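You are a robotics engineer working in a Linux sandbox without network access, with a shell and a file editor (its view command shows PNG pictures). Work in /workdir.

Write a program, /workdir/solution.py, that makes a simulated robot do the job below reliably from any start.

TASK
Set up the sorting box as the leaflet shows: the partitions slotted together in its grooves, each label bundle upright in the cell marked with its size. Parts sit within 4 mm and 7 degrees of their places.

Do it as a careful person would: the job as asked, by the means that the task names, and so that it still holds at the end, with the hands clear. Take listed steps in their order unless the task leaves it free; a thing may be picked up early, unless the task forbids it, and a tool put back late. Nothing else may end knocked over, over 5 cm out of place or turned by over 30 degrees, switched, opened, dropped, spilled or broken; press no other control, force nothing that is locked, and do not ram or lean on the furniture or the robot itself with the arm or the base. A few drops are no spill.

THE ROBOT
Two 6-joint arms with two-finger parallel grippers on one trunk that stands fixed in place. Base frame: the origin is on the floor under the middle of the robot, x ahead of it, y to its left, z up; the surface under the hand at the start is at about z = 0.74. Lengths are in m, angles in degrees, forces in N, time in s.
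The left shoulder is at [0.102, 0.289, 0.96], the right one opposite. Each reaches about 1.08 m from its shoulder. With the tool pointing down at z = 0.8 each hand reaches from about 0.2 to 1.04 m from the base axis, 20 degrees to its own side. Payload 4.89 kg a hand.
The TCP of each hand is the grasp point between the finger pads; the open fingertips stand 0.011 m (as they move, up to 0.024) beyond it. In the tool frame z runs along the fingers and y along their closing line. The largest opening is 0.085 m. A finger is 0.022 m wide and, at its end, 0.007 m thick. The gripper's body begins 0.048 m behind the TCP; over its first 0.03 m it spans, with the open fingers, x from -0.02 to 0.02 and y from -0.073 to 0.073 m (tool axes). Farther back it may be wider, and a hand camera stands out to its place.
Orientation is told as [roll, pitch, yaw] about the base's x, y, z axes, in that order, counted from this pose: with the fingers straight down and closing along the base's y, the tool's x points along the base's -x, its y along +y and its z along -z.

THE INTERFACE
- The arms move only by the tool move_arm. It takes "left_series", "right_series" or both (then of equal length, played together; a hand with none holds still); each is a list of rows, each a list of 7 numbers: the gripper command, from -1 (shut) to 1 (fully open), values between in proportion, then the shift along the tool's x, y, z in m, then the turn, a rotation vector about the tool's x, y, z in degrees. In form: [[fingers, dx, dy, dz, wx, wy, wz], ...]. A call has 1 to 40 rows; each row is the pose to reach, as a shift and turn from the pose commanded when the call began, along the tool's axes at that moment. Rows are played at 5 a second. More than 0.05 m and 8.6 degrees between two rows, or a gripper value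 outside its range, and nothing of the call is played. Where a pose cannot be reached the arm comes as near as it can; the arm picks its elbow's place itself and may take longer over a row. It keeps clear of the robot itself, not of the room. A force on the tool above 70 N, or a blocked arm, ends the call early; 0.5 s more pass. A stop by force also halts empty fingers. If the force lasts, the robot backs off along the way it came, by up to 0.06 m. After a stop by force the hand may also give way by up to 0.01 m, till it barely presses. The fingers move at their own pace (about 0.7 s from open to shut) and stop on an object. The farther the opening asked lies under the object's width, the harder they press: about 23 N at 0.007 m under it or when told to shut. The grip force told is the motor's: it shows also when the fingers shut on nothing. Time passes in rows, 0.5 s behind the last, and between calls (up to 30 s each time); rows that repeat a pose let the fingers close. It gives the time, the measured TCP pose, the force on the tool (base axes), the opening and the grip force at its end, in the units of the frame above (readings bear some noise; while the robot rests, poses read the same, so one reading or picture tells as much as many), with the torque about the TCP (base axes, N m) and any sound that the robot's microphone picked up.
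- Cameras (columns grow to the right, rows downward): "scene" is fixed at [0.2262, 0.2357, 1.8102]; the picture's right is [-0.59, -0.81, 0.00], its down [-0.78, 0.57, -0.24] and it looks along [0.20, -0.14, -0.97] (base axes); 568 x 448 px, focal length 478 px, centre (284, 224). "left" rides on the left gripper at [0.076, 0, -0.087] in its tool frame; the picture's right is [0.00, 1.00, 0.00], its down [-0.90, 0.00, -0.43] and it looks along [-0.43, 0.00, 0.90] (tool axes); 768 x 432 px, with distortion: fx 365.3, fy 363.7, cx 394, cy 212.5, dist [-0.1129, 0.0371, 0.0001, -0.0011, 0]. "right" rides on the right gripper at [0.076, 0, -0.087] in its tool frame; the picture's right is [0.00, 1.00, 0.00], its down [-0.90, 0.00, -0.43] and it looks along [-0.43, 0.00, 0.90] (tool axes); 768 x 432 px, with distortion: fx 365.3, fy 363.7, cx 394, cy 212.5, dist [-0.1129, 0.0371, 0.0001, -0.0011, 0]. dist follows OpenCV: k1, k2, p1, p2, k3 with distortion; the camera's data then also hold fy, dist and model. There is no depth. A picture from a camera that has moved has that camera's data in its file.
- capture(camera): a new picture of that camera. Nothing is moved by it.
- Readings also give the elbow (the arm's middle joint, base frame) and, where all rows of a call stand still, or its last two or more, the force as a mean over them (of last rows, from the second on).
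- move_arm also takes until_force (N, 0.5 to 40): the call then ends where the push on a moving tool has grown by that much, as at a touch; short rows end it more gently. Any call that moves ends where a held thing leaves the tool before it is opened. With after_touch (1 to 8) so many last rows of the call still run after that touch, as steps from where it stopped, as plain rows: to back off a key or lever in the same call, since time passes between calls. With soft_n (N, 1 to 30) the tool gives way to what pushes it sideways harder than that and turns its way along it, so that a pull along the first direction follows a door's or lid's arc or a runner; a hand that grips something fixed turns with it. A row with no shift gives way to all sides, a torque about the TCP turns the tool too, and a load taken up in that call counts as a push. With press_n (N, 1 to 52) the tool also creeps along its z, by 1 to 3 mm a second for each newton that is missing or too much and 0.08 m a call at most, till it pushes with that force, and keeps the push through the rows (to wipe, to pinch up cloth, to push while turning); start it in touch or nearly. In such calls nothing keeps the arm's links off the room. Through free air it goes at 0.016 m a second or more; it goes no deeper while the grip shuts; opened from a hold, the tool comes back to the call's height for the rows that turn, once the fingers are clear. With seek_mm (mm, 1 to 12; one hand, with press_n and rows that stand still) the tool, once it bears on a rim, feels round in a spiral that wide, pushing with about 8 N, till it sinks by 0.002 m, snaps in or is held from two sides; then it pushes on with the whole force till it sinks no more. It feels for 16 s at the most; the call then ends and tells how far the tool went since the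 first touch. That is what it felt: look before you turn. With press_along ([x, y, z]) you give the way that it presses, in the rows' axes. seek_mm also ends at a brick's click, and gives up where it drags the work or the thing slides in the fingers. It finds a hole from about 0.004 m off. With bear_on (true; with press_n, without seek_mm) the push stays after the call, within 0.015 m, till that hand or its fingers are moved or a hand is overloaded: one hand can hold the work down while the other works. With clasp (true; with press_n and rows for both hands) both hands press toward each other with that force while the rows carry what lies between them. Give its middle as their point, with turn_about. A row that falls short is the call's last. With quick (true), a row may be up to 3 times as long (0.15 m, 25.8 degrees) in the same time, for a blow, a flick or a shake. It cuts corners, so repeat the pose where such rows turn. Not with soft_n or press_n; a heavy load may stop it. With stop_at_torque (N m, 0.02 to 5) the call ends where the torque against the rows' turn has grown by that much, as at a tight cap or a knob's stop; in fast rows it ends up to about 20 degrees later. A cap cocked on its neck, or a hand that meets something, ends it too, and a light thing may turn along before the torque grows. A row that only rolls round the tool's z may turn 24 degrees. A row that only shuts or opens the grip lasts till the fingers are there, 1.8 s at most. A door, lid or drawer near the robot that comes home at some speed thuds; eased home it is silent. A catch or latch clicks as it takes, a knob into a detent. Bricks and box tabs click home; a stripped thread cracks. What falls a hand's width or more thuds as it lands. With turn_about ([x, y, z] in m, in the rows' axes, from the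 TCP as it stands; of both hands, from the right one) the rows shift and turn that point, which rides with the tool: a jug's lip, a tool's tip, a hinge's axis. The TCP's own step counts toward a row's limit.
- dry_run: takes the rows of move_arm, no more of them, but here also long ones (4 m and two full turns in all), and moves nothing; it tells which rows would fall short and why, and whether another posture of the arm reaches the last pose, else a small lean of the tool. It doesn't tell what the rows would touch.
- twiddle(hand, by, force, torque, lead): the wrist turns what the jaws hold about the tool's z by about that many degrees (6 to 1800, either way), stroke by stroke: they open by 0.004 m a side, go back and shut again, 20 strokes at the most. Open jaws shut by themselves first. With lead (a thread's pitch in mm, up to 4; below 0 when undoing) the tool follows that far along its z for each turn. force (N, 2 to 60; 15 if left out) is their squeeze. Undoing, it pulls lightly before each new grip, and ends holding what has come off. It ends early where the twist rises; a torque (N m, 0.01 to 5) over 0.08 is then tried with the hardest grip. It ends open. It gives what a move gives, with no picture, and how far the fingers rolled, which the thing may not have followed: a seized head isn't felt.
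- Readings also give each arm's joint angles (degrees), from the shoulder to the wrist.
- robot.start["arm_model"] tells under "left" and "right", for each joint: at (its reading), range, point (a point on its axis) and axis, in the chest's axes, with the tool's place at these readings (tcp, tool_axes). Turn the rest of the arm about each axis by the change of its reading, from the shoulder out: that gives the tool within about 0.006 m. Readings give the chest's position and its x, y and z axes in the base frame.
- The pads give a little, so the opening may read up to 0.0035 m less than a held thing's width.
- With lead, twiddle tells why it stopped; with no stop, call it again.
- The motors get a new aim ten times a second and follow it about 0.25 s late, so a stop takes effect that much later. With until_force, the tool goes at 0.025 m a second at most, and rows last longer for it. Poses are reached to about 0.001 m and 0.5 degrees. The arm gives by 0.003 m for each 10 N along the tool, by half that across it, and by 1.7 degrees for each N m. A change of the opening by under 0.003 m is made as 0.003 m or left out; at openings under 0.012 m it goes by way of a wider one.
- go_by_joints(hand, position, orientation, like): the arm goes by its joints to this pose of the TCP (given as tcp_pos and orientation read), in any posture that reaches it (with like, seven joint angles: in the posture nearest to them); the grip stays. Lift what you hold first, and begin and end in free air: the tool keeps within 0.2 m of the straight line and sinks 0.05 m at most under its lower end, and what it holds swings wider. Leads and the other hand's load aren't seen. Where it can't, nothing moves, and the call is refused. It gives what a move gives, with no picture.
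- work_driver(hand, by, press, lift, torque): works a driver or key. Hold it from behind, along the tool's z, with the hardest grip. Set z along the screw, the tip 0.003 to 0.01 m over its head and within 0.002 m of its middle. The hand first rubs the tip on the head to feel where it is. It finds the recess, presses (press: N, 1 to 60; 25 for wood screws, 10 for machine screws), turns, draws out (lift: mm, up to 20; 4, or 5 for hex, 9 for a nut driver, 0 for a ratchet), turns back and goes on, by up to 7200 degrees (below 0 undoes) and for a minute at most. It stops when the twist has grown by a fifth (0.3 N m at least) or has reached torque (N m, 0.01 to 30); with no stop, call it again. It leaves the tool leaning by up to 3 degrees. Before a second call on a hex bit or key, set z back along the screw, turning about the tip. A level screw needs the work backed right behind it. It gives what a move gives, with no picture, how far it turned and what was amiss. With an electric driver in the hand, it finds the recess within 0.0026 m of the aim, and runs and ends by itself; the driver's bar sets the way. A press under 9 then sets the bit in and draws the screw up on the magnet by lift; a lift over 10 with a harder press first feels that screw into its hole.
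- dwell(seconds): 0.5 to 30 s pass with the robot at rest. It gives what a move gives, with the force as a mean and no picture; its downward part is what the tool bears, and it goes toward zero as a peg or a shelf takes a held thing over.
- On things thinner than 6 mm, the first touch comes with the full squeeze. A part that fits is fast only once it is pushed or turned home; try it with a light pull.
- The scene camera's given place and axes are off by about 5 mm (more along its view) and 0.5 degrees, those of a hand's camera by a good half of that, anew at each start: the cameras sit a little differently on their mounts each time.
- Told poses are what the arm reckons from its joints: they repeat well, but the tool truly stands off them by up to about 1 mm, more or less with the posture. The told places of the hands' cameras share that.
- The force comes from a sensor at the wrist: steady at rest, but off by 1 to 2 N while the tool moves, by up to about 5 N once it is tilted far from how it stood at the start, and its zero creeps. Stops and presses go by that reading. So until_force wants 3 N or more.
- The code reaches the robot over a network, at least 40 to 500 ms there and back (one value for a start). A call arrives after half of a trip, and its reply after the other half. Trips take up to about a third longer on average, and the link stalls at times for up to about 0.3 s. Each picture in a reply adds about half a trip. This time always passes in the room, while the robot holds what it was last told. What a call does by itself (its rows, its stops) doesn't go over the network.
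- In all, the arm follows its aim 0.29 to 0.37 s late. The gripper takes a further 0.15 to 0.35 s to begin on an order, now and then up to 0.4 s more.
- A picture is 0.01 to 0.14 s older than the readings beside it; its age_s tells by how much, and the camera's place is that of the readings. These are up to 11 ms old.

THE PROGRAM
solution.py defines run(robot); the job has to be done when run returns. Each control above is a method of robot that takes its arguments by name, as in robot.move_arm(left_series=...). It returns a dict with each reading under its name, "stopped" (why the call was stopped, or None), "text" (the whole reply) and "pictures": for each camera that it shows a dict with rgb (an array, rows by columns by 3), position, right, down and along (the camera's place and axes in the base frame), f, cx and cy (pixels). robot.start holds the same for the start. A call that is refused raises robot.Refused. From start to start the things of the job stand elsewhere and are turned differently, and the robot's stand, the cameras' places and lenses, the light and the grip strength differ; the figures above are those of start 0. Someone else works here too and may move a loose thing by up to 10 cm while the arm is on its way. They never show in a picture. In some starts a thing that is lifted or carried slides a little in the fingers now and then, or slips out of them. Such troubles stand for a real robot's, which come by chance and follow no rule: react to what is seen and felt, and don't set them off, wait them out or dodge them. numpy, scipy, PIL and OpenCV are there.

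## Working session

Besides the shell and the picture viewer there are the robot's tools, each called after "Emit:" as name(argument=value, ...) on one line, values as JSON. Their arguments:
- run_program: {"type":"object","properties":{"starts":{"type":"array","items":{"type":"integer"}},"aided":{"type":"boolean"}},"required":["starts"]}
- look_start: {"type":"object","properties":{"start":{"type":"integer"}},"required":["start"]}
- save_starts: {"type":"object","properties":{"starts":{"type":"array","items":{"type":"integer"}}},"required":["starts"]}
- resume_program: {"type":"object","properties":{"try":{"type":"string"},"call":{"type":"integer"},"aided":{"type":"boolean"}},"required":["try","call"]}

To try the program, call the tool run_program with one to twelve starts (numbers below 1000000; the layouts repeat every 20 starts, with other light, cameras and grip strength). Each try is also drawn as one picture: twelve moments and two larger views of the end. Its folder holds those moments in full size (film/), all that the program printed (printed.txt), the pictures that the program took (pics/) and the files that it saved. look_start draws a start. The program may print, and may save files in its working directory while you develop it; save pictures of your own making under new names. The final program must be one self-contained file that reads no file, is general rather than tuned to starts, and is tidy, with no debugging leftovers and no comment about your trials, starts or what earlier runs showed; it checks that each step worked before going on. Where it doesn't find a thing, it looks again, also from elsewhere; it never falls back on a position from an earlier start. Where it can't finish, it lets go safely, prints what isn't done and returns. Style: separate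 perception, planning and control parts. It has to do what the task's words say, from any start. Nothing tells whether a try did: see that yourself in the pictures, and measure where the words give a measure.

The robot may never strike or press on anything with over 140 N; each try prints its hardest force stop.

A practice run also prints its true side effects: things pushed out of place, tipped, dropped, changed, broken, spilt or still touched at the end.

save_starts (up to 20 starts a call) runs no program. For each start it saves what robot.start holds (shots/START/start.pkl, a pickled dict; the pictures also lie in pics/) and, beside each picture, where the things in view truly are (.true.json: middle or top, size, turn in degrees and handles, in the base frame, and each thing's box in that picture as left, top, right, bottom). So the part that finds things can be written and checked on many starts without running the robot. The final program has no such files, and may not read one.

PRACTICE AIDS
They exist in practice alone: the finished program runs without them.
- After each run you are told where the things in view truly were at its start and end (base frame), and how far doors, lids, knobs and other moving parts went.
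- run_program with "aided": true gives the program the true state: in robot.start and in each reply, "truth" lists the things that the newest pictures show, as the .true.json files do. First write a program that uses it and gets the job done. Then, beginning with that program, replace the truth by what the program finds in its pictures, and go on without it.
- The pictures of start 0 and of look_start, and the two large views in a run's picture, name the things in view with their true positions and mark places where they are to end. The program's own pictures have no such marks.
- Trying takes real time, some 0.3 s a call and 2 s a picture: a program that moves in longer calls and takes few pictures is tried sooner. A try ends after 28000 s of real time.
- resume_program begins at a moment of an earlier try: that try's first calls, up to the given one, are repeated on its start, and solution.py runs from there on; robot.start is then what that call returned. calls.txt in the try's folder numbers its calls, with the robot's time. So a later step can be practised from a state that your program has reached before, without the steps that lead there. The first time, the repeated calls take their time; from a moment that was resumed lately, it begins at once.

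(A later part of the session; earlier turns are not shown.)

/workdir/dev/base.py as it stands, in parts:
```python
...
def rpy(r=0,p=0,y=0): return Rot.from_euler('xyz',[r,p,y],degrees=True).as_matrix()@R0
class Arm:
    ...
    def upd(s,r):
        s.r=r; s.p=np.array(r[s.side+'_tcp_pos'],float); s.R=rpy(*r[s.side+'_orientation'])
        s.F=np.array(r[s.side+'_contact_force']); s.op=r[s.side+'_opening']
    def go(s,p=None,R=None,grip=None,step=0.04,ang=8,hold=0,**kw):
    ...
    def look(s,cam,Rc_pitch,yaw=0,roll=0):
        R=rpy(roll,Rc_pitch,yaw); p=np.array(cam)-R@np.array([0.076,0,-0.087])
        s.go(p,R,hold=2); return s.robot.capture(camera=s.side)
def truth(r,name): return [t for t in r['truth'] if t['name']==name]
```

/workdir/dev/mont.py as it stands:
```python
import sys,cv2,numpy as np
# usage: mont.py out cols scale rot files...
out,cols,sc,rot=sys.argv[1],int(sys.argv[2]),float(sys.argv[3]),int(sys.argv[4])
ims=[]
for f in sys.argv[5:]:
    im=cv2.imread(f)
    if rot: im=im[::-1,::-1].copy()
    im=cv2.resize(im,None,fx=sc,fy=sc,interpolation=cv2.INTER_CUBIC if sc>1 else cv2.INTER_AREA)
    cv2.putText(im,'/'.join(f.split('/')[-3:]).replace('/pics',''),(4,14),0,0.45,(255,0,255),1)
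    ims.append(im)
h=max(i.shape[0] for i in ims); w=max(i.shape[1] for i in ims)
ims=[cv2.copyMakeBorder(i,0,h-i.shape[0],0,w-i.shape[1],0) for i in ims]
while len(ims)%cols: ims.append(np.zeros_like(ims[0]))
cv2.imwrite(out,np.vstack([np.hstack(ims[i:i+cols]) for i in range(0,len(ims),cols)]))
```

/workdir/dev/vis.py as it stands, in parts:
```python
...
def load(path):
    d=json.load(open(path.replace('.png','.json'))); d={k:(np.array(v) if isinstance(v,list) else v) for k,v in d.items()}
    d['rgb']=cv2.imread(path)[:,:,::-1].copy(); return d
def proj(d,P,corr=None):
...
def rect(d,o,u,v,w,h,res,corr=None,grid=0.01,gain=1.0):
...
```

View /workdir/tmp/a.png

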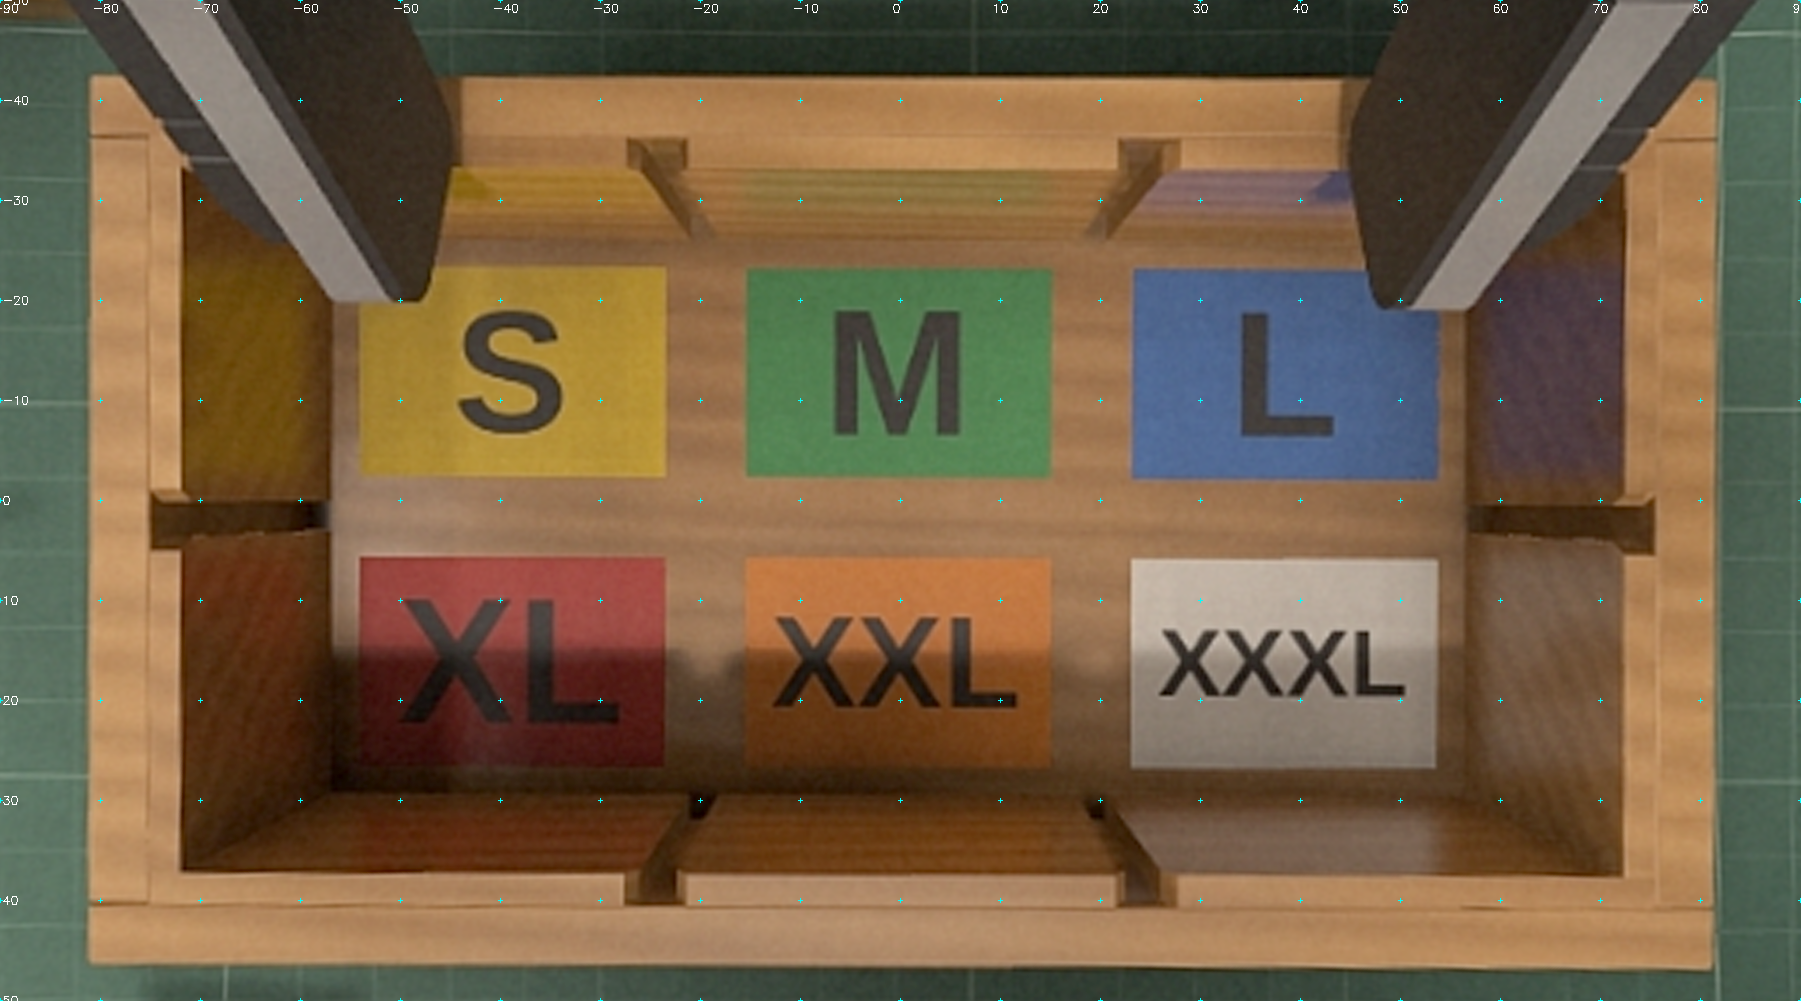

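```bash
cd /workdir; cat > dev/cal0.py <<'EOF'
import sys; sys.path.insert(0,'dev')
from vis import *
from scipy.optimize import least_squares
from scipy.ndimage import map_coordinates
def rectedges(cx,cy,hx,hy,z,step=0.004,m=0.002):
    P=[];T=[]
    for s in(-1,1):
        for t in np.arange(-hx+m,hx-m+1e-9,step): P.append([cx+t,cy+s*hy,z]);T.append([1,0,0])
        for t in np.arange(-hy+m,hy-m+1e-9,step): P.append([cx+s*hx,cy+t,z]);T.append([0,1,0])
    return P,T
def model(q):
    P,T=rectedges(0,0,0.0435,0.0795,0.046); P=np.array(P); P[:,0]*=q[4]/0.0435
    P=list(P); G=[0]*len(P)
    for i in(-1,1):
        for j in(-1,0,1):
            p,t=rectedges(0,0,0.013,0.019,0); p=np.array(p)*[q[0]/0.013,q[1]/0.019,1]+[i*q[2],j*q[3],q[5]]
            P+=list(p);T+=t;G+=[1]*len(t)
    return np.array(P),np.array(T,float),np.array(G)
ds=[load(f'runs/003_start0/pics/{k:03d}_left.png') for k in (5,7,9,12,28,33)]
x=np.r_[0.43,0.055,0.749,0, np.zeros(6), 0.013,0.019,0.018,0.048,0.0435,0.012]
def world(x):
    P,T,G=model(x[10:]); R=Rot.from_rotvec([0,0,x[3]]).as_matrix(); return P@R.T+x[:3],T@R.T,G
for it,rng in enumerate([9,6,4,3,2,2]):
    obs=[]
    P,T,G=world(x)
    for d in ds:
        u=proj(d,P,x[4:10]); t=proj(d,P+T*1e-3,x[4:10])-u; t/=np.linalg.norm(t,axis=1)[:,None]; n=t[:,::-1]*[1,-1]
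        s=np.arange(-rng-1,rng+1.01,0.25)
        pts=u[:,None,None]+s[None,:,None,None]*n[:,None,None]+np.array([-2,-1,0,1,2])[None,None,:,None]*t[:,None,None]
        im=cv2.GaussianBlur(d['rgb'].astype(np.float32),(0,0),0.7)
        pr=np.stack([map_coordinates(im[...,c],[pts[...,1],pts[...,0]],order=3).mean(-1) for c in range(3)],-1)
        g=np.linalg.norm(pr[:,4:]-pr[:,:-4],axis=-1); ss=s[2:-2]
        k=g[:,1:-1].argmax(1)+1; r=np.arange(len(k)); a,b,c=g[r,k-1],g[r,k],g[r,k+1]
        off=ss[k]+0.25*np.clip(0.5*(a-c)/(a-2*b+c-1e-9),-1,1)
        q=P-d['position']; hit=P+(-q)*((x[2]+0.046-P[:,2])/(-q[:,2]))[:,None]-x[:3]
        ok=(b>6)&((G==0)|((abs(hit[:,0])<0.033)&(abs(hit[:,1])<0.069)))&(u[:,1]>8)&(u[:,1]<420)
        obs.append((ok,u+off[:,None]*n,n))
    def res(x):
        P,T,G=world(x)
        return np.concatenate([((proj(d,P[ok],x[4:10])-e[ok])*n[ok]).sum(1) for d,(ok,e,n) in zip(ds,obs)]+[x[4:7]/0.003*0.3,x[7:10]/0.005*0.3]+([(x[10:]-[0.013,0.019,0.018,0.048,0.0435,0.012])*1e5] if it<3 else []))
    x=least_squares(res,x,loss='cauchy',f_scale=rng/5,x_scale=1e-3).x
    r=res(x); print(np.median(abs(r)).round(3),(x*1000).round(2))
np.save('tmp/corr0.npy',x[4:10])
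c=x[4:10]
d=load('runs/003_start0/pics/016_left.png'); d2=load('runs/003_start0/pics/019_left.png')
a=rect(d,[0.5035,0.218,0.769],[0,-1,0],[0,0,-1],0.16,0.06,0.0001,c,gain=1.3)
b=np.hstack([rect(d,[0.4285,0.218,0.769],[0,-1,0],[0,0,-1],0.08,0.06,0.0001,c,gain=2)[:,:-1],rect(d,[0.3535,0.218,0.769],[0,-1,0],[0,0,-1],0.08,0.06,0.0001,c,gain=2)])
cv2.imwrite('tmp/a.png',np.vstack([a,b]))
EOF
python3 dev/cal0.py
```

```text
0.223 [429.65  56.37 748.82  -4.73   1.21   1.85   3.04   1.21   1.73   1.11
  13.01  19.01  18.01  48.14  43.5   12.  ]
0.169 [429.68  56.46 748.76  -6.73   1.24   1.84   3.14   0.85   1.94   3.47
  13.05  19.01  18.05  48.12  43.5   12.  ]
0.152 [429.68  56.46 748.76  -6.72   1.25   1.82   3.13   0.79   1.91   3.4
  13.05  19.01  18.04  48.12  43.5   12.  ]
0.135 [ 4.2969e+02  5.6460e+01  7.4855e+02 -6.4700e+00  1.2500e+00  1.8000e+00
  3.2800e+00  6.5000e-01  1.9000e+00  3.1700e+00  1.3030e+01  1.9010e+01
  1.8010e+01  4.8040e+01  4.3510e+01  1.2430e+01]
0.132 [ 4.2969e+02  5.6460e+01  7.4854e+02 -6.7600e+00  1.2700e+00  1.8000e+00
  3.2700e+00  6.4000e-01  1.8100e+00  3.4200e+00  1.3020e+01  1.9010e+01
  1.8010e+01  4.8030e+01  4.3520e+01  1.2450e+01]
0.132 [ 4.2969e+02  5.6460e+01  7.4854e+02 -6.7500e+00  1.2700e+00  1.8000e+00
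  3.2700e+00  6.3000e-01  1.8100e+00  3.4100e+00  1.3020e+01  1.9010e+01
  1.8010e+01  4.8030e+01  4.3520e+01  1.2450e+01]
```

View /workdir/tmp/a.png

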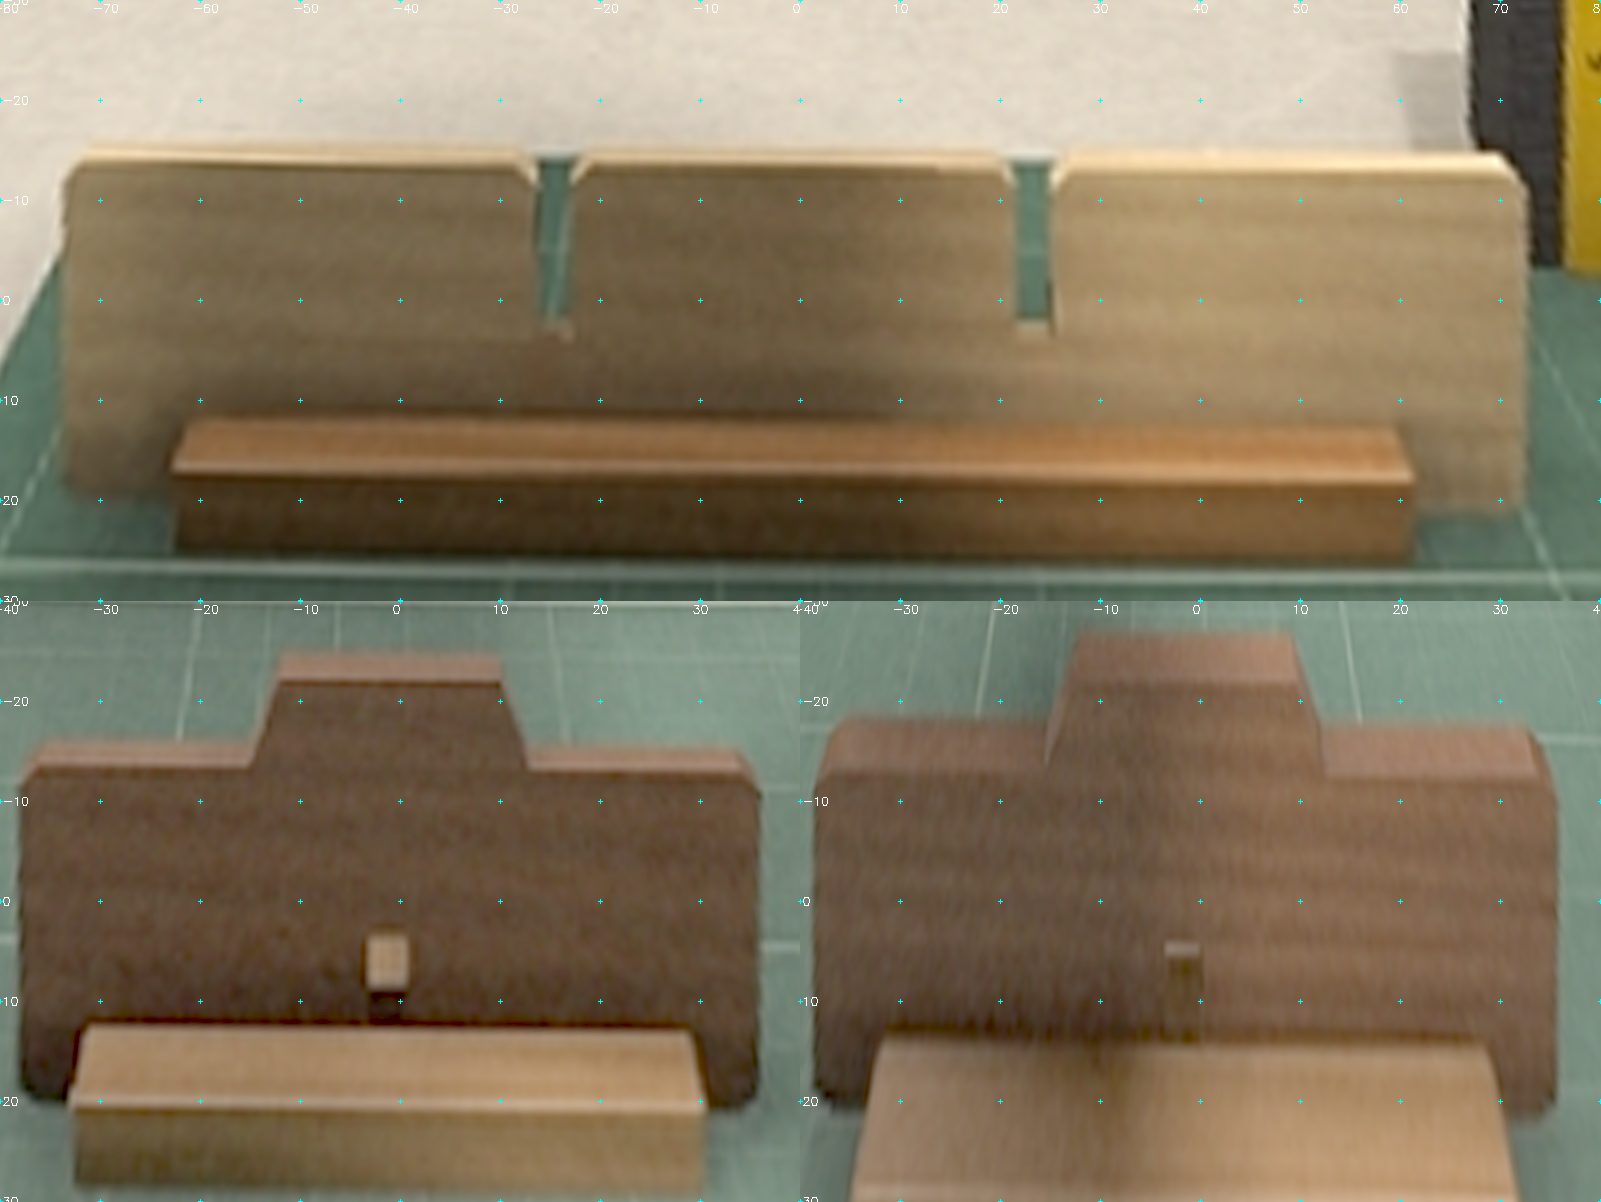

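```bash
cd /workdir; cat dev/base.py > solution.py; cat >> solution.py <<'EOF'
def tip(w): return 0.011+np.sqrt(0.0575**2-(0.037-(0.0854-w)/2)**2)-0.044
def g(w): return w/0.085*2-1
def run(robot):
    b=np.array(truth(robot.start,'sorting box')[0]['centre']); b[2]=0.749
    L=Arm(robot,'left'); Rr=Arm(robot,'right')
    Rr.go([0.5,-0.4,1.1])
    def fine(p,R,n=3):
        for k in range(n): L.go(p,R,hold=2)
    R=rpy(0,0,-90)
    p=b+[0.075,0.163,0.034-0.018+tip(0.003)]
    L.go(p+[0,0,0.15],R,grip=g(0.02))
    fine(p+[0,0,0.04],R,4)
    for k in range(3): L.go(hold=2)
    robot.capture(camera='left')
    L.go(p,R,until_force=5)
    fine(p,R,2)
    r=L.go(grip=-1,hold=4); print(r['text'])
    robot.capture(camera='left')
    L.go(p+[0,0,0.07],R,step=0.02)
    robot.capture(camera='left')
    q=b+[0,0,0.012+0.034-0.018+tip(0.003)]
    L.go(q+[0,0,0.058],R)
    fine(q+[0,0,0.038],R,2)
    robot.capture(camera='left')
    Rr.look(b+[0,-0.25,0.15],-30,yaw=90)
    for k in range(8):
        L.go(q+[0,0,0.035-k*0.005],R,until_force=6,hold=2)
    r=L.go(q+[0,0,-0.005],R,until_force=8,hold=2); print(r['text'])
    L.go(hold=2)
    robot.capture(camera='left')
    r=L.go(grip=g(0.016),hold=3); print(r['text'])
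    L.go(q+[0,0,0.1],R)
    r=robot.capture(camera='left'); print(truth(r,'long partition'))
    for dx,dy,dep in((0,0.024,0.008),(-0.075,-0.024,0.018)):
        R=rpy(0,0,-90)
        p=b+[dx,0.163,0.043-dep+tip(0.003)]
        L.go(p+[0,0,0.1],R,grip=g(0.02))
        fine(p+[0,0,0.03],R,2)
        L.go(p,R,until_force=5)
        L.go(grip=-1,hold=4)
        robot.capture(camera='left')
        L.go(p+[0,0,0.07],R,step=0.02)
        R=rpy(0,0,0)
        q=b+[0,dy,0.012+0.043-dep+tip(0.003)]
        L.go(q+[0,0,0.058],R)
        fine(q+[0,0,0.038],R,2)
        robot.capture(camera='left');robot.capture(camera='right')
        r=L.go(q+[0,0,-0.003],R,until_force=8,hold=2)
        L.go(hold=2)
        r=L.go(grip=g(0.016),hold=3); print(r['text'][-300:])
        L.go(q+[0,0,0.1],R)
        r=robot.capture(camera='left'); print(truth(r,'cross partition'))
EOF
```

```text
(no output)
```

Emit:
run_program(starts=[0], aided=true)

```text
start 0: the program ran to its end; ended at 94 s after 71 calls; force stops 0; side effects: none; picture: runs/004_start0/film.png
truly, at the start (base frame, m): long partition middle [0.505, 0.218, 0.766], turned -90.0 degrees; cross partition middle [0.43, 0.218, 0.77], turned -90.0 degrees; cross partition middle [0.355, 0.218, 0.77], turned -90.0 degrees; label bundle middle [0.554, 0.111, 0.773], turned -98.0 degrees; label bundle middle [0.53, 0.01, 0.773], turned -154.0 degrees; label bundle middle [0.534, -0.173, 0.773], turned -54.0 degrees; label bundle middle [0.322, 0.141, 0.773], turned 175.0 degrees; label bundle middle [0.273, -0.003, 0.77], turned -35.0 degrees; label bundle middle [0.319, -0.153, 0.773], turned 45.0 degrees; red t-shirt middle [0.585, -0.328, 0.767], its own corners (two of the hem, then the upper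 outer ends) [[0.674, -0.308, 0.746], [0.604, -0.249, 0.759], [0.53, -0.24, 0.755], [0.62, -0.429, 0.745]], the middle of its top edge [0.478, -0.295, 0.758], 24% lying open; folded teal t-shirt middle [0.435, 0.436, 0.77], turned -89.0 degrees; folded teal t-shirt middle [0.441, 0.441, 0.75], turned -91.0 degrees; sorting box leaflet middle [0.733, 0.048, 0.873], turned -100.0 degrees; shirt tray middle [0.47, -0.335, 0.76], turned -90.0 degrees; sorting box middle [0.43, 0.055, 0.772], turned -90.0 degrees; yellow t-shirt middle [0.36, -0.327, 0.766], its own corners (two of the hem, then the upper outer ends) [[0.416, -0.282, 0.76], [0.413, -0.314, 0.745], [0.357, -0.299, 0.745], [0.414, -0.431, 0.745]], the middle of its top edge [0.326, -0.343, 0.748], 23% lying open
truly, at the end (base frame, m): long partition middle [0.445, -0.001, 0.795], turned -93.0 degrees; cross partition middle [0.447, 0.025, 0.802], turned -4.0 degrees; cross partition middle [0.429, 0.059, 0.8], turned 3.0 degrees; label bundle middle [0.554, 0.111, 0.773], turned -98.0 degrees; label bundle middle [0.53, 0.01, 0.773], turned -154.0 degrees; label bundle middle [0.534, -0.173, 0.773], turned -54.0 degrees; label bundle middle [0.322, 0.141, 0.773], turned 175.0 degrees; label bundle middle [0.273, -0.003, 0.77], turned -35.0 degrees; label bundle middle [0.319, -0.153, 0.773], turned 45.0 degrees; sorting box middle [0.445, 0.0, 0.772], turned -93.0 degrees; sorting board middle [0.425, 0.06, 0.749], turned -90.0 degrees; yellow t-shirt middle [0.36, -0.327, 0.766], its own corners (two of the hem, then the upper outer ends) [[0.416, -0.282, 0.76], [0.413, -0.314, 0.745], [0.357, -0.299, 0.745], [0.414, -0.431, 0.745]], the middle of its top edge [0.326, -0.343, 0.748], 23% lying open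; shirt tray middle [0.47, -0.335, 0.76], turned -90.0 degrees; red t-shirt middle [0.585, -0.328, 0.767], its own corners (two of the hem, then the upper outer ends) [[0.674, -0.308, 0.746], [0.604, -0.249, 0.759], [0.53, -0.24, 0.755], [0.62, -0.429, 0.745]], the middle of its top edge [0.478, -0.295, 0.758], 24% lying open; sorting box leaflet middle [0.733, 0.048, 0.873], turned -100.0 degrees; folded teal t-shirt middle [0.435, 0.436, 0.77], turned -89.0 degrees
[0.074, 0.003, 0.043], 'yaw': 0.0, 'tilt': 3, 'foot_top_z': [0.781, 0.824]}, {'name': 'cross partition', 'centre': [0.355, 0.218, 0.77], 'size': [0.074, 0.003, 0.043], 'yaw': -90.0, 'tilt': 0, 'foot_top_z': [0.749, 0.792]}]
left go [0.355  0.218  0.8983] -> [0.3553 0.2182 0.8981] [0.2, 0.0, -89.9] F [ 0.5 -0.7  0.1] op 0.0201 t 73.9 None []
left go [0.355  0.218  0.8283] -> [0.3544 0.2181 0.8289] [-0.2, 0.3, -90.4] F [0.4 0.3 0.4] op 0.0201 t 75.5 None []
left go [0.355  0.218  0.8283] -> [0.3558 0.2183 0.8283] [0.2, 0.0, -89.9] F [0.4 0.1 0. ] op 0.0201 t 76.8 None []
left go [0.355  0.218  0.7983] -> [0.355  0.2178 0.7984] [0.2, 0.1, -89.9] F [0.1 0.2 0.3] op 0.0201 t 78.7 None []
left go [0.355  0.2178 0.7984] -> [0.3551 0.2179 0.7984] [-0.1, -0.4, -89.9] F [0.1 0.4 0.4] op 0.0027 t 80.9 None []
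left go [0.355  0.218  0.8683] -> [0.3544 0.2176 0.8679] [-0.1, 0.3, -89.9] F [ 0.   0.2 -0.8] op 0.0027 t 82.5 None []
left go [0.43   0.031  0.8683] -> [0.4295 0.0315 0.8685] [-0.3, -0.2, -0.4] F [-0.3  2.5  0.3] op 0.0027 t 85.7 None []
left go [0.43   0.031  0.8483] -> [0.4302 0.0311 0.8522] [0.0, 0.1, 0.1] F [-2.4  2.7 10.9] op 0.0031 t 87.0 None []
left go [0.43   0.031  0.8483] -> [0.4298 0.0307 0.849 ] [0.1, 0.0, 0.0] F [-4.   3.4 12.3] op 0.0031 t 88.6 None []
left go [0.43   0.031  0.8073] -> [0.4297 0.0306 0.8471] [0.1, 0.1, 0.0] F [-1.   0.9  1.4] op 0.0031 t 89.9 stopped in row 1 (left hand): the force on the tool changed by as much as was asked; the commanded pose now lies on the row's line, as far along as the tool got []
left go [0.4297 0.0306 0.8471] -> [0.4302 0.0305 0.8475] [0.1, 0.1, 0.0] F [-0.5  1.2  0.5] op 0.0027 t 91.3 None []
left go [0.4302 0.0305 0.8475] -> [0.4301 0.0305 0.8475] [0.0, 0.0, 0.1] F [-0.1  0.   0. ] op 0.016 t 93.2 None []
 0.0853
right_grasp_force: 0.1
right_joint angles: [11.8, 10.6, 0.0, 133.8, 151.3, 61.0, -76.4]
right_elbow: [0.1349, -0.397, 1.3781]
left joints allow a turn about the tool's z of: [200.0, -140.0]
chest position: [0.0, -0.0002, 0.9601]
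chest axes: [[1.0, 0.0, 0.0], [0.0, 1.0, 0.0], [0.0, 0.0, 1.0]]
left go [0.43   0.031  0.9103] -> [0.4298 0.0308 0.9102] [0.0, 0.0, 0.1] F [ 0.3 -0.1 -0.6] op 0.016 t 94.3 None []
[{'name': 'cross partition', 'centre': [0.447, 0.025, 0.802], 'size': [0.074, 0.003, 0.043], 'yaw': -4.0, 'tilt': 4, 'foot_top_z': [0.779, 0.825]}, {'name': 'cross partition', 'centre': [0.429, 0.059, 0.8], 'size': [0.074, 0.003, 0.043], 'yaw': 3.0, 'tilt': 96, 'foot_top_z': [0.793, 0.807]}]
```

```bash
cd /workdir; grep -E "^(left|right) go|^\[" runs/004_start0/printed.txt | cut -c1-220 | head -60; ls runs/004_start0/pics/*.png; F=($(ls runs/004_start0/pics/0{0[1-9],[1-9]?}*.png)); python3 dev/mont.py tmp/a.png 3 0.8 1 ${F[@]}
```

```text
right go [ 0.5 -0.4  1.1] -> [ 0.4994 -0.4005  1.0996] [0.1, 0.0, 0.0] F [-0.1  0.2 -0.1] op 0.0853 t 2.1 None []
left go [0.505  0.218  0.9393] -> [0.5048 0.2179 0.9398] [0.2, 0.1, -89.9] F [0.3 0.4 0. ] op 0.0204 t 5.3 None []
left go [0.505  0.218  0.8293] -> [0.5048 0.2179 0.8288] [-0.2, 0.1, -89.9] F [ 0.4 -0.3  0.2] op 0.0204 t 7.0 None []
left go [0.505  0.218  0.8293] -> [0.5047 0.2179 0.8302] [0.3, -0.2, -90.3] F [0.  0.2 0.1] op 0.0204 t 8.4 None []
left go [0.505  0.218  0.8293] -> [0.5048 0.218  0.8289] [-0.1, 0.1, -89.9] F [ 0.5 -0.4 -0.1] op 0.0204 t 9.7 None []
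left go [0.505  0.218  0.8293] -> [0.5048 0.218  0.8289] [-0.1, 0.1, -89.9] F [ 0.2  0.1 -0.3] op 0.0204 t 11.1 None []
left go [0.5048 0.218  0.8289] -> [0.5048 0.218  0.8289] [-0.1, 0.1, -89.9] F [ 0.2 -0.1 -0.2] op 0.0204 t 12.4 None []
left go [0.5048 0.218  0.8289] -> [0.5048 0.218  0.8289] [-0.1, 0.1, -89.9] F [0.4 0.  0. ] op 0.0204 t 13.8 None []
left go [0.5048 0.218  0.8289] -> [0.5048 0.218  0.8289] [-0.1, 0.1, -89.9] F [ 0.5 -0.2 -0.2] op 0.0204 t 15.1 None []
left go [0.505  0.218  0.7893] -> [0.5054 0.2178 0.7896] [-0.2, 0.1, -89.9] F [ 0.4 -0.2  0.5] op 0.0204 t 17.5 None []
left go [0.505  0.218  0.7893] -> [0.5053 0.2179 0.7895] [0.3, -0.2, -90.3] F [0.3 0.  0. ] op 0.0204 t 18.9 None []
left go [0.505  0.218  0.7893] -> [0.5051 0.2178 0.7886] [-0.1, 0.1, -89.9] F [ 0.3 -0.2  0.5] op 0.0204 t 20.2 None []
left go [0.5051 0.2178 0.7886] -> [0.5044 0.2184 0.7885] [-0.1, 0.1, -89.9] F [0.9 0.  0.2] op 0.0027 t 22.4 None []
left go [0.505  0.218  0.8593] -> [0.5049 0.2179 0.8598] [-0.2, 0.1, -89.9] F [ 0.1  0.  -0.6] op 0.0027 t 24.0 None []
left go [0.43   0.055  0.8593] -> [0.4303 0.0553 0.8599] [0.0, -0.4, -89.8] F [ 0.5  0.5 -0.6] op 0.0027 t 25.9 None []
left go [0.43   0.055  0.8393] -> [0.4302 0.0547 0.8396] [0.1, 0.0, -90.3] F [0.3 0.1 0.1] op 0.0027 t 27.2 None []
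left go [0.43   0.055  0.8393] -> [0.4302 0.0548 0.8396] [0.1, 0.0, -90.3] F [0.2 0.2 0.1] op 0.0027 t 28.5 None []
right go [ 0.43   -0.0857  0.8617] -> [ 0.4301 -0.0857  0.8608] [-0.2, -29.7, 90.1] F [ 0.6  0.1 -0.7] op 0.0853 t 32.2 None []
left go [0.43   0.055  0.8363] -> [0.4293 0.0554 0.8359] [0.1, 0.0, -89.8] F [ 0.5 -0.1  0.4] op 0.0027 t 33.7 None []
left go [0.43   0.055  0.8313] -> [0.43   0.0548 0.8322] [-0.3, -0.1, -89.8] F [0.5 1.1 2.7] op 0.0027 t 35.0 None []
left go [0.43   0.055  0.8263] -> [0.4305 0.0555 0.8267] [0.1, 0.2, -90.2] F [0.4 2.5 2.7] op 0.0027 t 36.4 None []
left go [0.43   0.055  0.8213] -> [0.4301 0.0555 0.8227] [0.1, 0.0, -89.8] F [0.3 4.5 7.3] op 0.0031 t 37.8 None []
left go [0.43   0.055  0.8163] -> [0.4302 0.0553 0.8218] [0.2, -0.2, -89.8] F [0.7 0.2 0.7] op 0.0031 t 38.8 stopped in row 2 (left hand): the force on the tool changed by as much as was asked; the commanded pose now lie
left go [0.43   0.055  0.8113] -> [0.4303 0.0551 0.8215] [0.2, -0.2, -89.9] F [ 0.6 -0.7  0. ] op 0.0031 t 39.9 stopped in row 1 (left hand): the force on the tool changed by as much as was asked; the commanded pose now 
left go [0.43   0.055  0.8063] -> [0.4303 0.055  0.821 ] [0.2, -0.2, -89.9] F [ 0.5 -0.6  0.2] op 0.0031 t 41.0 stopped in row 1 (left hand): the force on the tool changed by as much as was asked; the commanded pose now 
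left go [0.43   0.055  0.8013] -> [0.4303 0.0548 0.8204] [0.2, -0.3, -89.9] F [ 0.3 -0.6  0.2] op 0.0031 t 42.0 stopped in row 1 (left hand): the force on the tool changed by as much as was asked; the commanded pose now 
left go [0.43   0.055  0.7963] -> [0.4301 0.0549 0.8199] [0.3, -0.3, -89.9] F [0.4 0.  0.2] op 0.0027 t 43.1 stopped in row 1 (left hand): the force on the tool changed by as much as was asked; the commanded pose now lie
left go [0.4301 0.0549 0.8199] -> [0.4302 0.0548 0.8203] [0.3, -0.3, -89.9] F [ 0.4 -0.1  0.2] op 0.0027 t 44.5 None []
left go [0.4302 0.0548 0.8203] -> [0.4302 0.0556 0.8204] [0.3, -0.3, -89.9] F [0.3 0.  0. ] op 0.016 t 46.5 None []
left go [0.43   0.055  0.9013] -> [0.4301 0.0548 0.901 ] [-0.1, 0.0, -89.9] F [ 0.3  0.3 -0.3] op 0.016 t 47.9 None []
[{'name': 'long partition', 'centre': [0.43, 0.054, 0.798], 'size': [0.146, 0.003, 0.034], 'yaw': -90.0, 'tilt': 11, 'foot_top_z': [0.766, 0.829]}]
left go [0.43   0.218  0.9083] -> [0.4297 0.2178 0.9091] [-0.1, 0.2, -89.9] F [ 0.1  0.2 -0.2] op 0.0201 t 49.7 None []
left go [0.43   0.218  0.8383] -> [0.4305 0.2177 0.8386] [0.2, 0.1, -89.9] F [-0.1  0.1  0.3] op 0.0201 t 51.3 None []
left go [0.43   0.218  0.8383] -> [0.4298 0.2183 0.8385] [-0.1, -0.3, -90.4] F [ 0.3 -0.2  0.2] op 0.0201 t 52.6 None []
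left go [0.43   0.218  0.8083] -> [0.4304 0.2182 0.8081] [0.2, 0.1, -89.9] F [ 0.3 -0.3  0.4] op 0.0201 t 54.6 None []
left go [0.4304 0.2182 0.8081] -> [0.4303 0.2181 0.8081] [-0.2, 0.4, -89.9] F [ 0.2 -0.2  0.5] op 0.0027 t 56.7 None []
left go [0.43   0.218  0.8783] -> [0.4298 0.2181 0.8778] [0.2, 0.1, -89.9] F [ 0.2  0.4 -0.7] op 0.0027 t 58.4 None []
left go [0.43   0.079  0.8783] -> [0.4303 0.0789 0.8792] [-0.4, 0.0, -0.2] F [0.5 0.3 0.2] op 0.0027 t 61.5 None []
left go [0.43   0.079  0.8583] -> [0.4294 0.0792 0.8581] [-0.1, -0.1, 0.3] F [0.2 0.  0.5] op 0.0027 t 62.8 None []
left go [0.43   0.079  0.8583] -> [0.4303 0.0785 0.8582] [0.2, 0.3, -0.2] F [-0.1  0.2  0. ] op 0.0027 t 64.2 None []
left go [0.43   0.079  0.8173] -> [0.4304 0.0793 0.8402] [0.2, 0.3, -0.2] F [ 0.2  0.4 -0.2] op 0.0031 t 66.2 stopped in row 2 (left hand): the force on the tool changed by as much as was asked; the commanded pose now li
left go [0.4304 0.0793 0.8402] -> [0.4303 0.0793 0.8406] [0.2, 0.3, -0.2] F [0.  0.2 0.2] op 0.0031 t 67.6 None []
left go [0.4303 0.0793 0.8406] -> [0.4303 0.0793 0.8406] [0.2, 0.3, -0.2] F [ 0.5  0.2 -0.6] op 0.016 t 69.5 None []
left go [0.43   0.079  0.9203] -> [0.4294 0.079  0.9201] [-0.2, -0.2, 0.3] F [ 0.  -0.1 -0.7] op 0.016 t 70.7 None []
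[{'name': 'cross partition', 'centre': [0.431, 0.08, 0.802], 'size': [0.074, 0.003, 0.043], 'yaw': 0.0, 'tilt': 3, 'foot_top_z': [0.781, 0.824]}, {'name': 'cross partition', 'centre': [0.355, 0.218, 0.77], 'size': [0.074
left go [0.355  0.218  0.8983] -> [0.3553 0.2182 0.8981] [0.2, 0.0, -89.9] F [ 0.5 -0.7  0.1] op 0.0201 t 73.9 None []
left go [0.355  0.218  0.8283] -> [0.3544 0.2181 0.8289] [-0.2, 0.3, -90.4] F [0.4 0.3 0.4] op 0.0201 t 75.5 None []
left go [0.355  0.218  0.8283] -> [0.3558 0.2183 0.8283] [0.2, 0.0, -89.9] F [0.4 0.1 0. ] op 0.0201 t 76.8 None []
left go [0.355  0.218  0.7983] -> [0.355  0.2178 0.7984] [0.2, 0.1, -89.9] F [0.1 0.2 0.3] op 0.0201 t 78.7 None []
left go [0.355  0.2178 0.7984] -> [0.3551 0.2179 0.7984] [-0.1, -0.4, -89.9] F [0.1 0.4 0.4] op 0.0027 t 80.9 None []
left go [0.355  0.218  0.8683] -> [0.3544 0.2176 0.8679] [-0.1, 0.3, -89.9] F [ 0.   0.2 -0.8] op 0.0027 t 82.5 None []
left go [0.43   0.031  0.8683] -> [0.4295 0.0315 0.8685] [-0.3, -0.2, -0.4] F [-0.3  2.5  0.3] op 0.0027 t 85.7 None []
left go [0.43   0.031  0.8483] -> [0.4302 0.0311 0.8522] [0.0, 0.1, 0.1] F [-2.4  2.7 10.9] op 0.0031 t 87.0 None []
left go [0.43   0.031  0.8483] -> [0.4298 0.0307 0.849 ] [0.1, 0.0, 0.0] F [-4.   3.4 12.3] op 0.0031 t 88.6 None []
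left go [0.43   0.031  0.8073] -> [0.4297 0.0306 0.8471] [0.1, 0.1, 0.0] F [-1.   0.9  1.4] op 0.0031 t 89.9 stopped in row 1 (left hand): the force on the tool changed by as much as was asked; the commanded pose now lie
left go [0.4297 0.0306 0.8471] -> [0.4302 0.0305 0.8475] [0.1, 0.1, 0.0] F [-0.5  1.2  0.5] op 0.0027 t 91.3 None []
left go [0.4302 0.0305 0.8475] -> [0.4301 0.0305 0.8475] [0.0, 0.0, 0.1] F [-0.1  0.   0. ] op 0.016 t 93.2 None []
left go [0.43   0.031  0.9103] -> [0.4298 0.0308 0.9102] [0.0, 0.0, 0.1] F [ 0.3 -0.1 -0.6] op 0.016 t 94.3 None []
[{'name': 'cross partition', 'centre': [0.447, 0.025, 0.802], 'size': [0.074, 0.003, 0.043], 'yaw': -4.0, 'tilt': 4, 'foot_top_z': [0.779, 0.825]}, {'name': 'cross partition', 'centre': [0.429, 0.059, 0.8], 'size': [0.07
runs/004_start0/pics/000_left.png
runs/004_start0/pics/000_right.png
runs/004_start0/pics/000_scene.png
runs/004_start0/pics/012_left.png
runs/004_start0/pics/018_left.png
runs/004_start0/pics/021_left.png
runs/004_start0/pics/025_left.png
runs/004_start0/pics/028_right.png
runs/004_start0/pics/041_left.png
runs/004_start0/pics/044_left.png
runs/004_start0/pics/052_left.png
runs/004_start0/pics/058_left.png
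runs/004_start0/pics/059_right.png
runs/004_start0/pics/065_left.png
runs/004_start0/pics/073_left.png
runs/004_start0/pics/079_left.png
runs/004_start0/pics/080_right.png
runs/004_start0/pics/086_left.pngls: cannot access 'runs/004_start0/pics/00[1-9]*.png': No such file or directory
```

View /workdir/tmp/a.png

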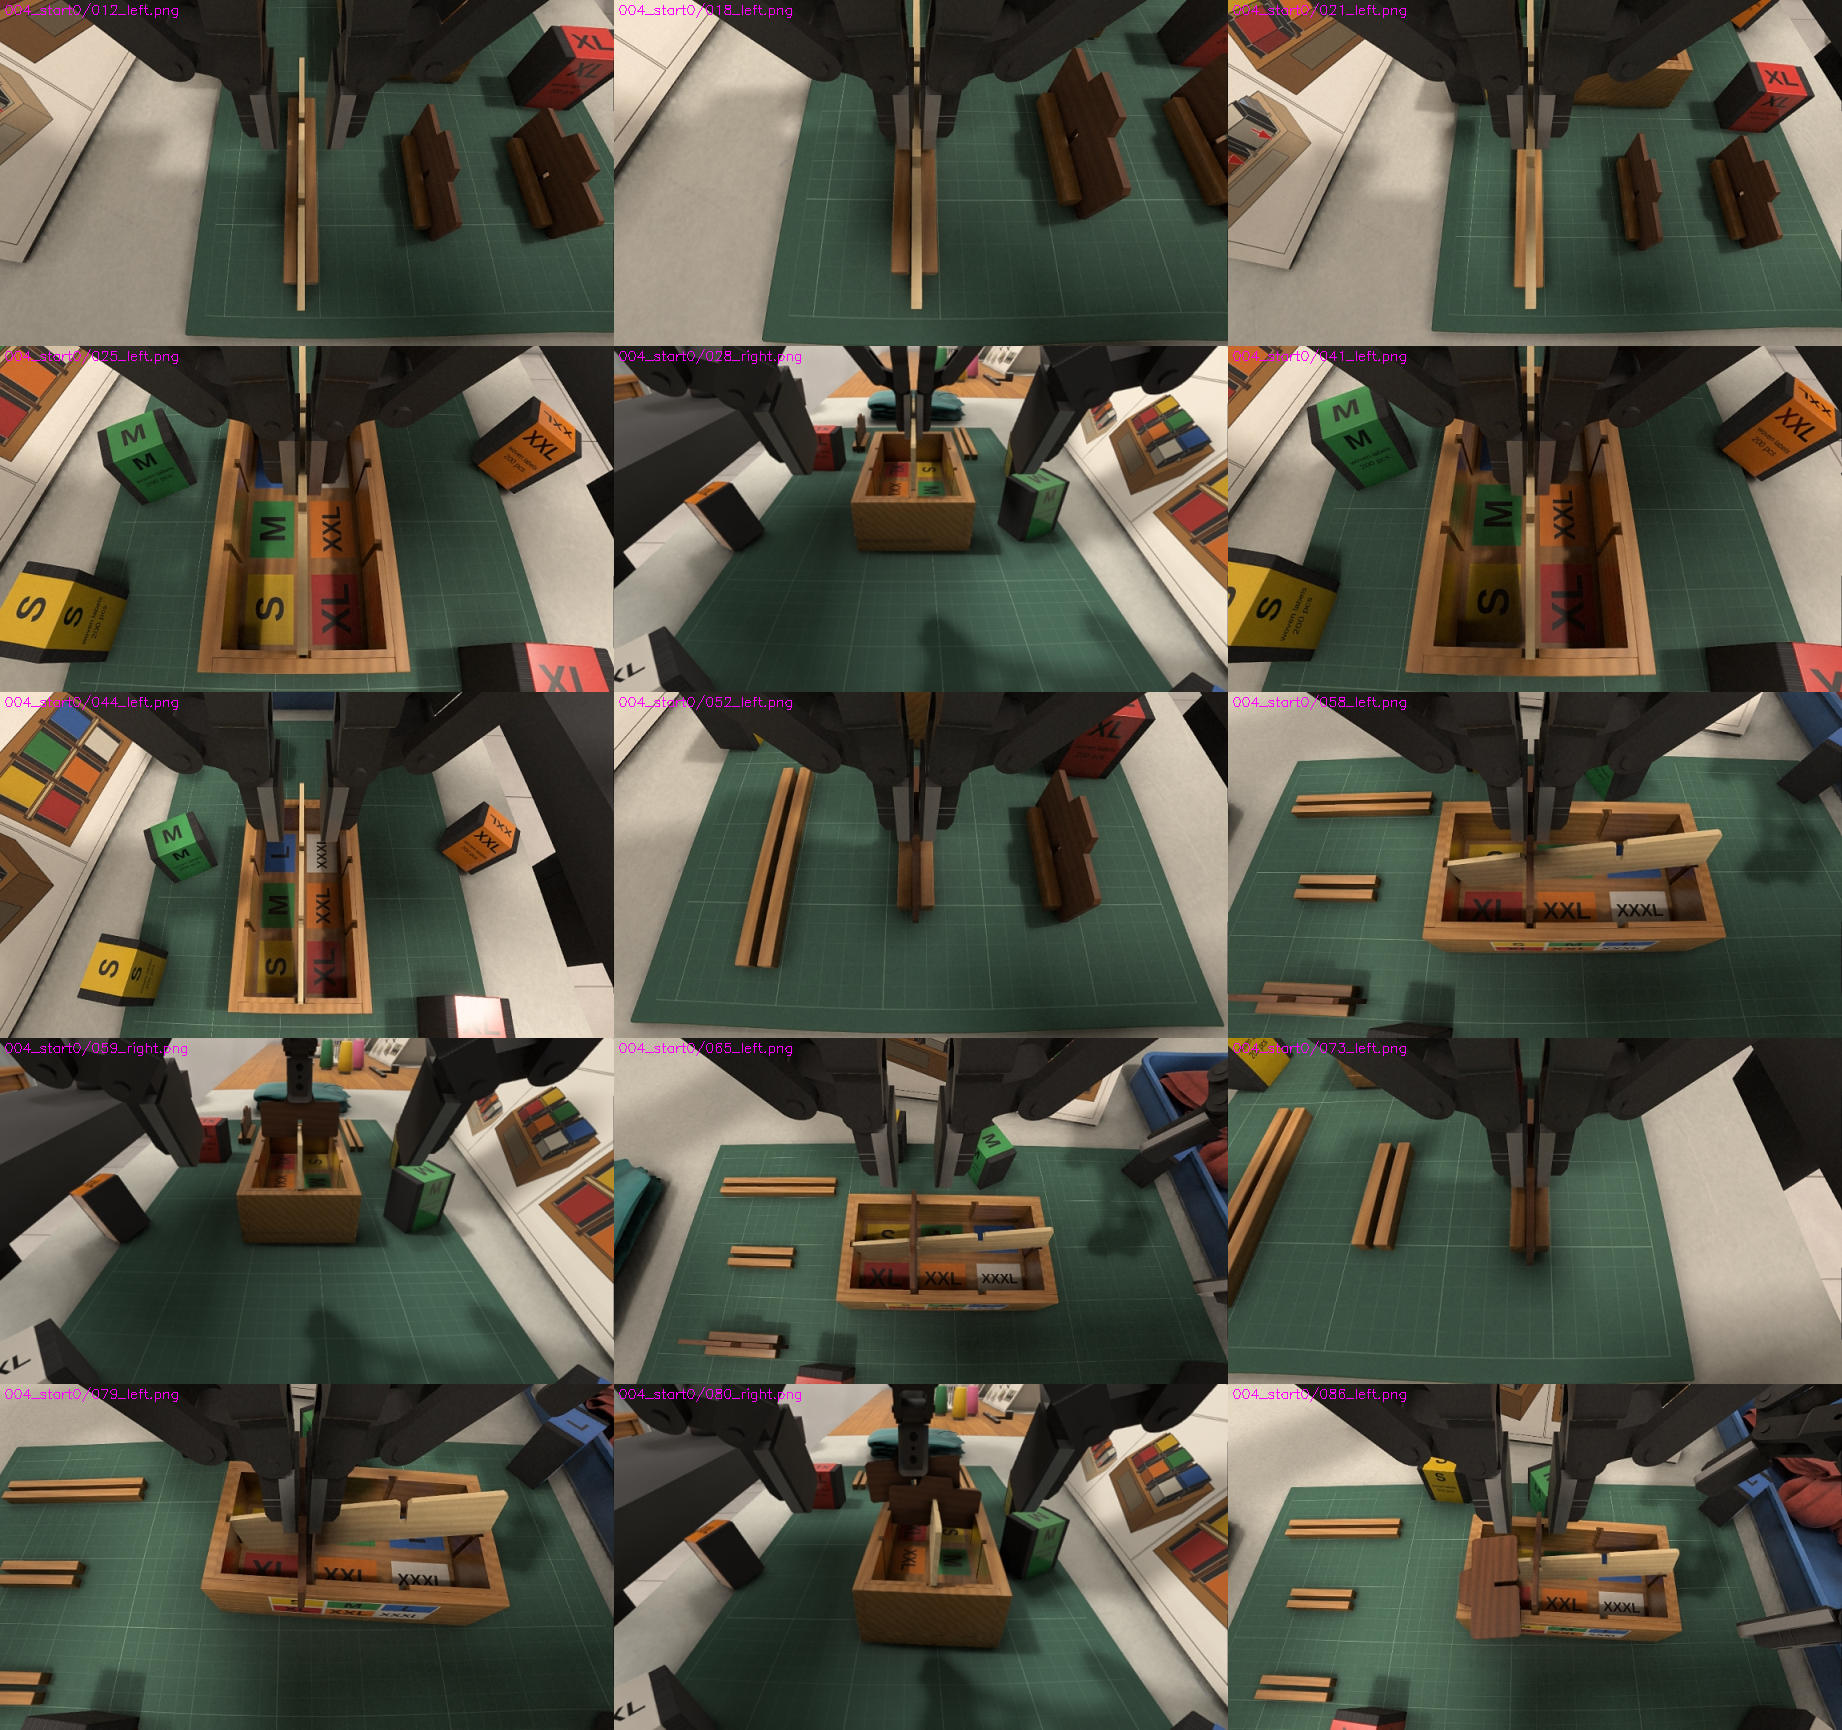

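```bash
cd /workdir; cat dev/base.py > solution.py; cat >> solution.py <<'EOF'
def run(robot):
    L=Arm(robot,'left')
    cp,cR=L.p.copy(),L.R.copy()
    def go(p,R,hold=1,step=0.04,tag='',**kw):
        nonlocal cp,cR
        p=np.array(p,float)
        d=cR.T@(p-cp); w=Rot.from_matrix(cR.T@R).as_rotvec(degrees=True)
        n=int(max(1,np.ceil(np.linalg.norm(d)/step),np.ceil(np.linalg.norm(w)/8)))
        rows=[[1,*(d*k/n),*(w*k/n)] for k in range(1,n+1)]; rows+=[rows[-1]]*hold
        r=robot.move_arm(left_series=[[float(v) for v in x] for x in rows],**kw); L.upd(r); cp,cR=p,R
        print(tag,(p*1000).round(1),'err',((L.p-p)*1000).round(1),Rot.from_matrix(L.R@R.T).as_rotvec(degrees=True).round(1),r['left_joint angles'],r['time'])
    R=rpy(0,0,-90); p=np.array([0.43,0.055,0.90])
    go(p,R)
    for k in range(2): go(p,R,tag='same')
    for ax in range(3):
        for k in list(range(1,7))+list(range(5,-1,-1)):
            go(p+np.eye(3)[ax]*k*0.0003,R,tag='ax%d'%ax)
    for k in range(1,10): go(p+[0,0,-0.003*k],R,tag='down')
    for k in range(4):
        go(p,R,tag='up'); go(p+[0,0,-0.03],R,tag='dn')
    for k in range(2):
        go(p,R,tag='up'); go(p+[0,0,-0.03],R,tag='dn force',until_force=8)
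    for k in range(2):
        go(p,R,tag='up'); go(p+[0,0,-0.03],R,tag='dn slow',step=0.002)
EOF
```

```text
(no output)
```

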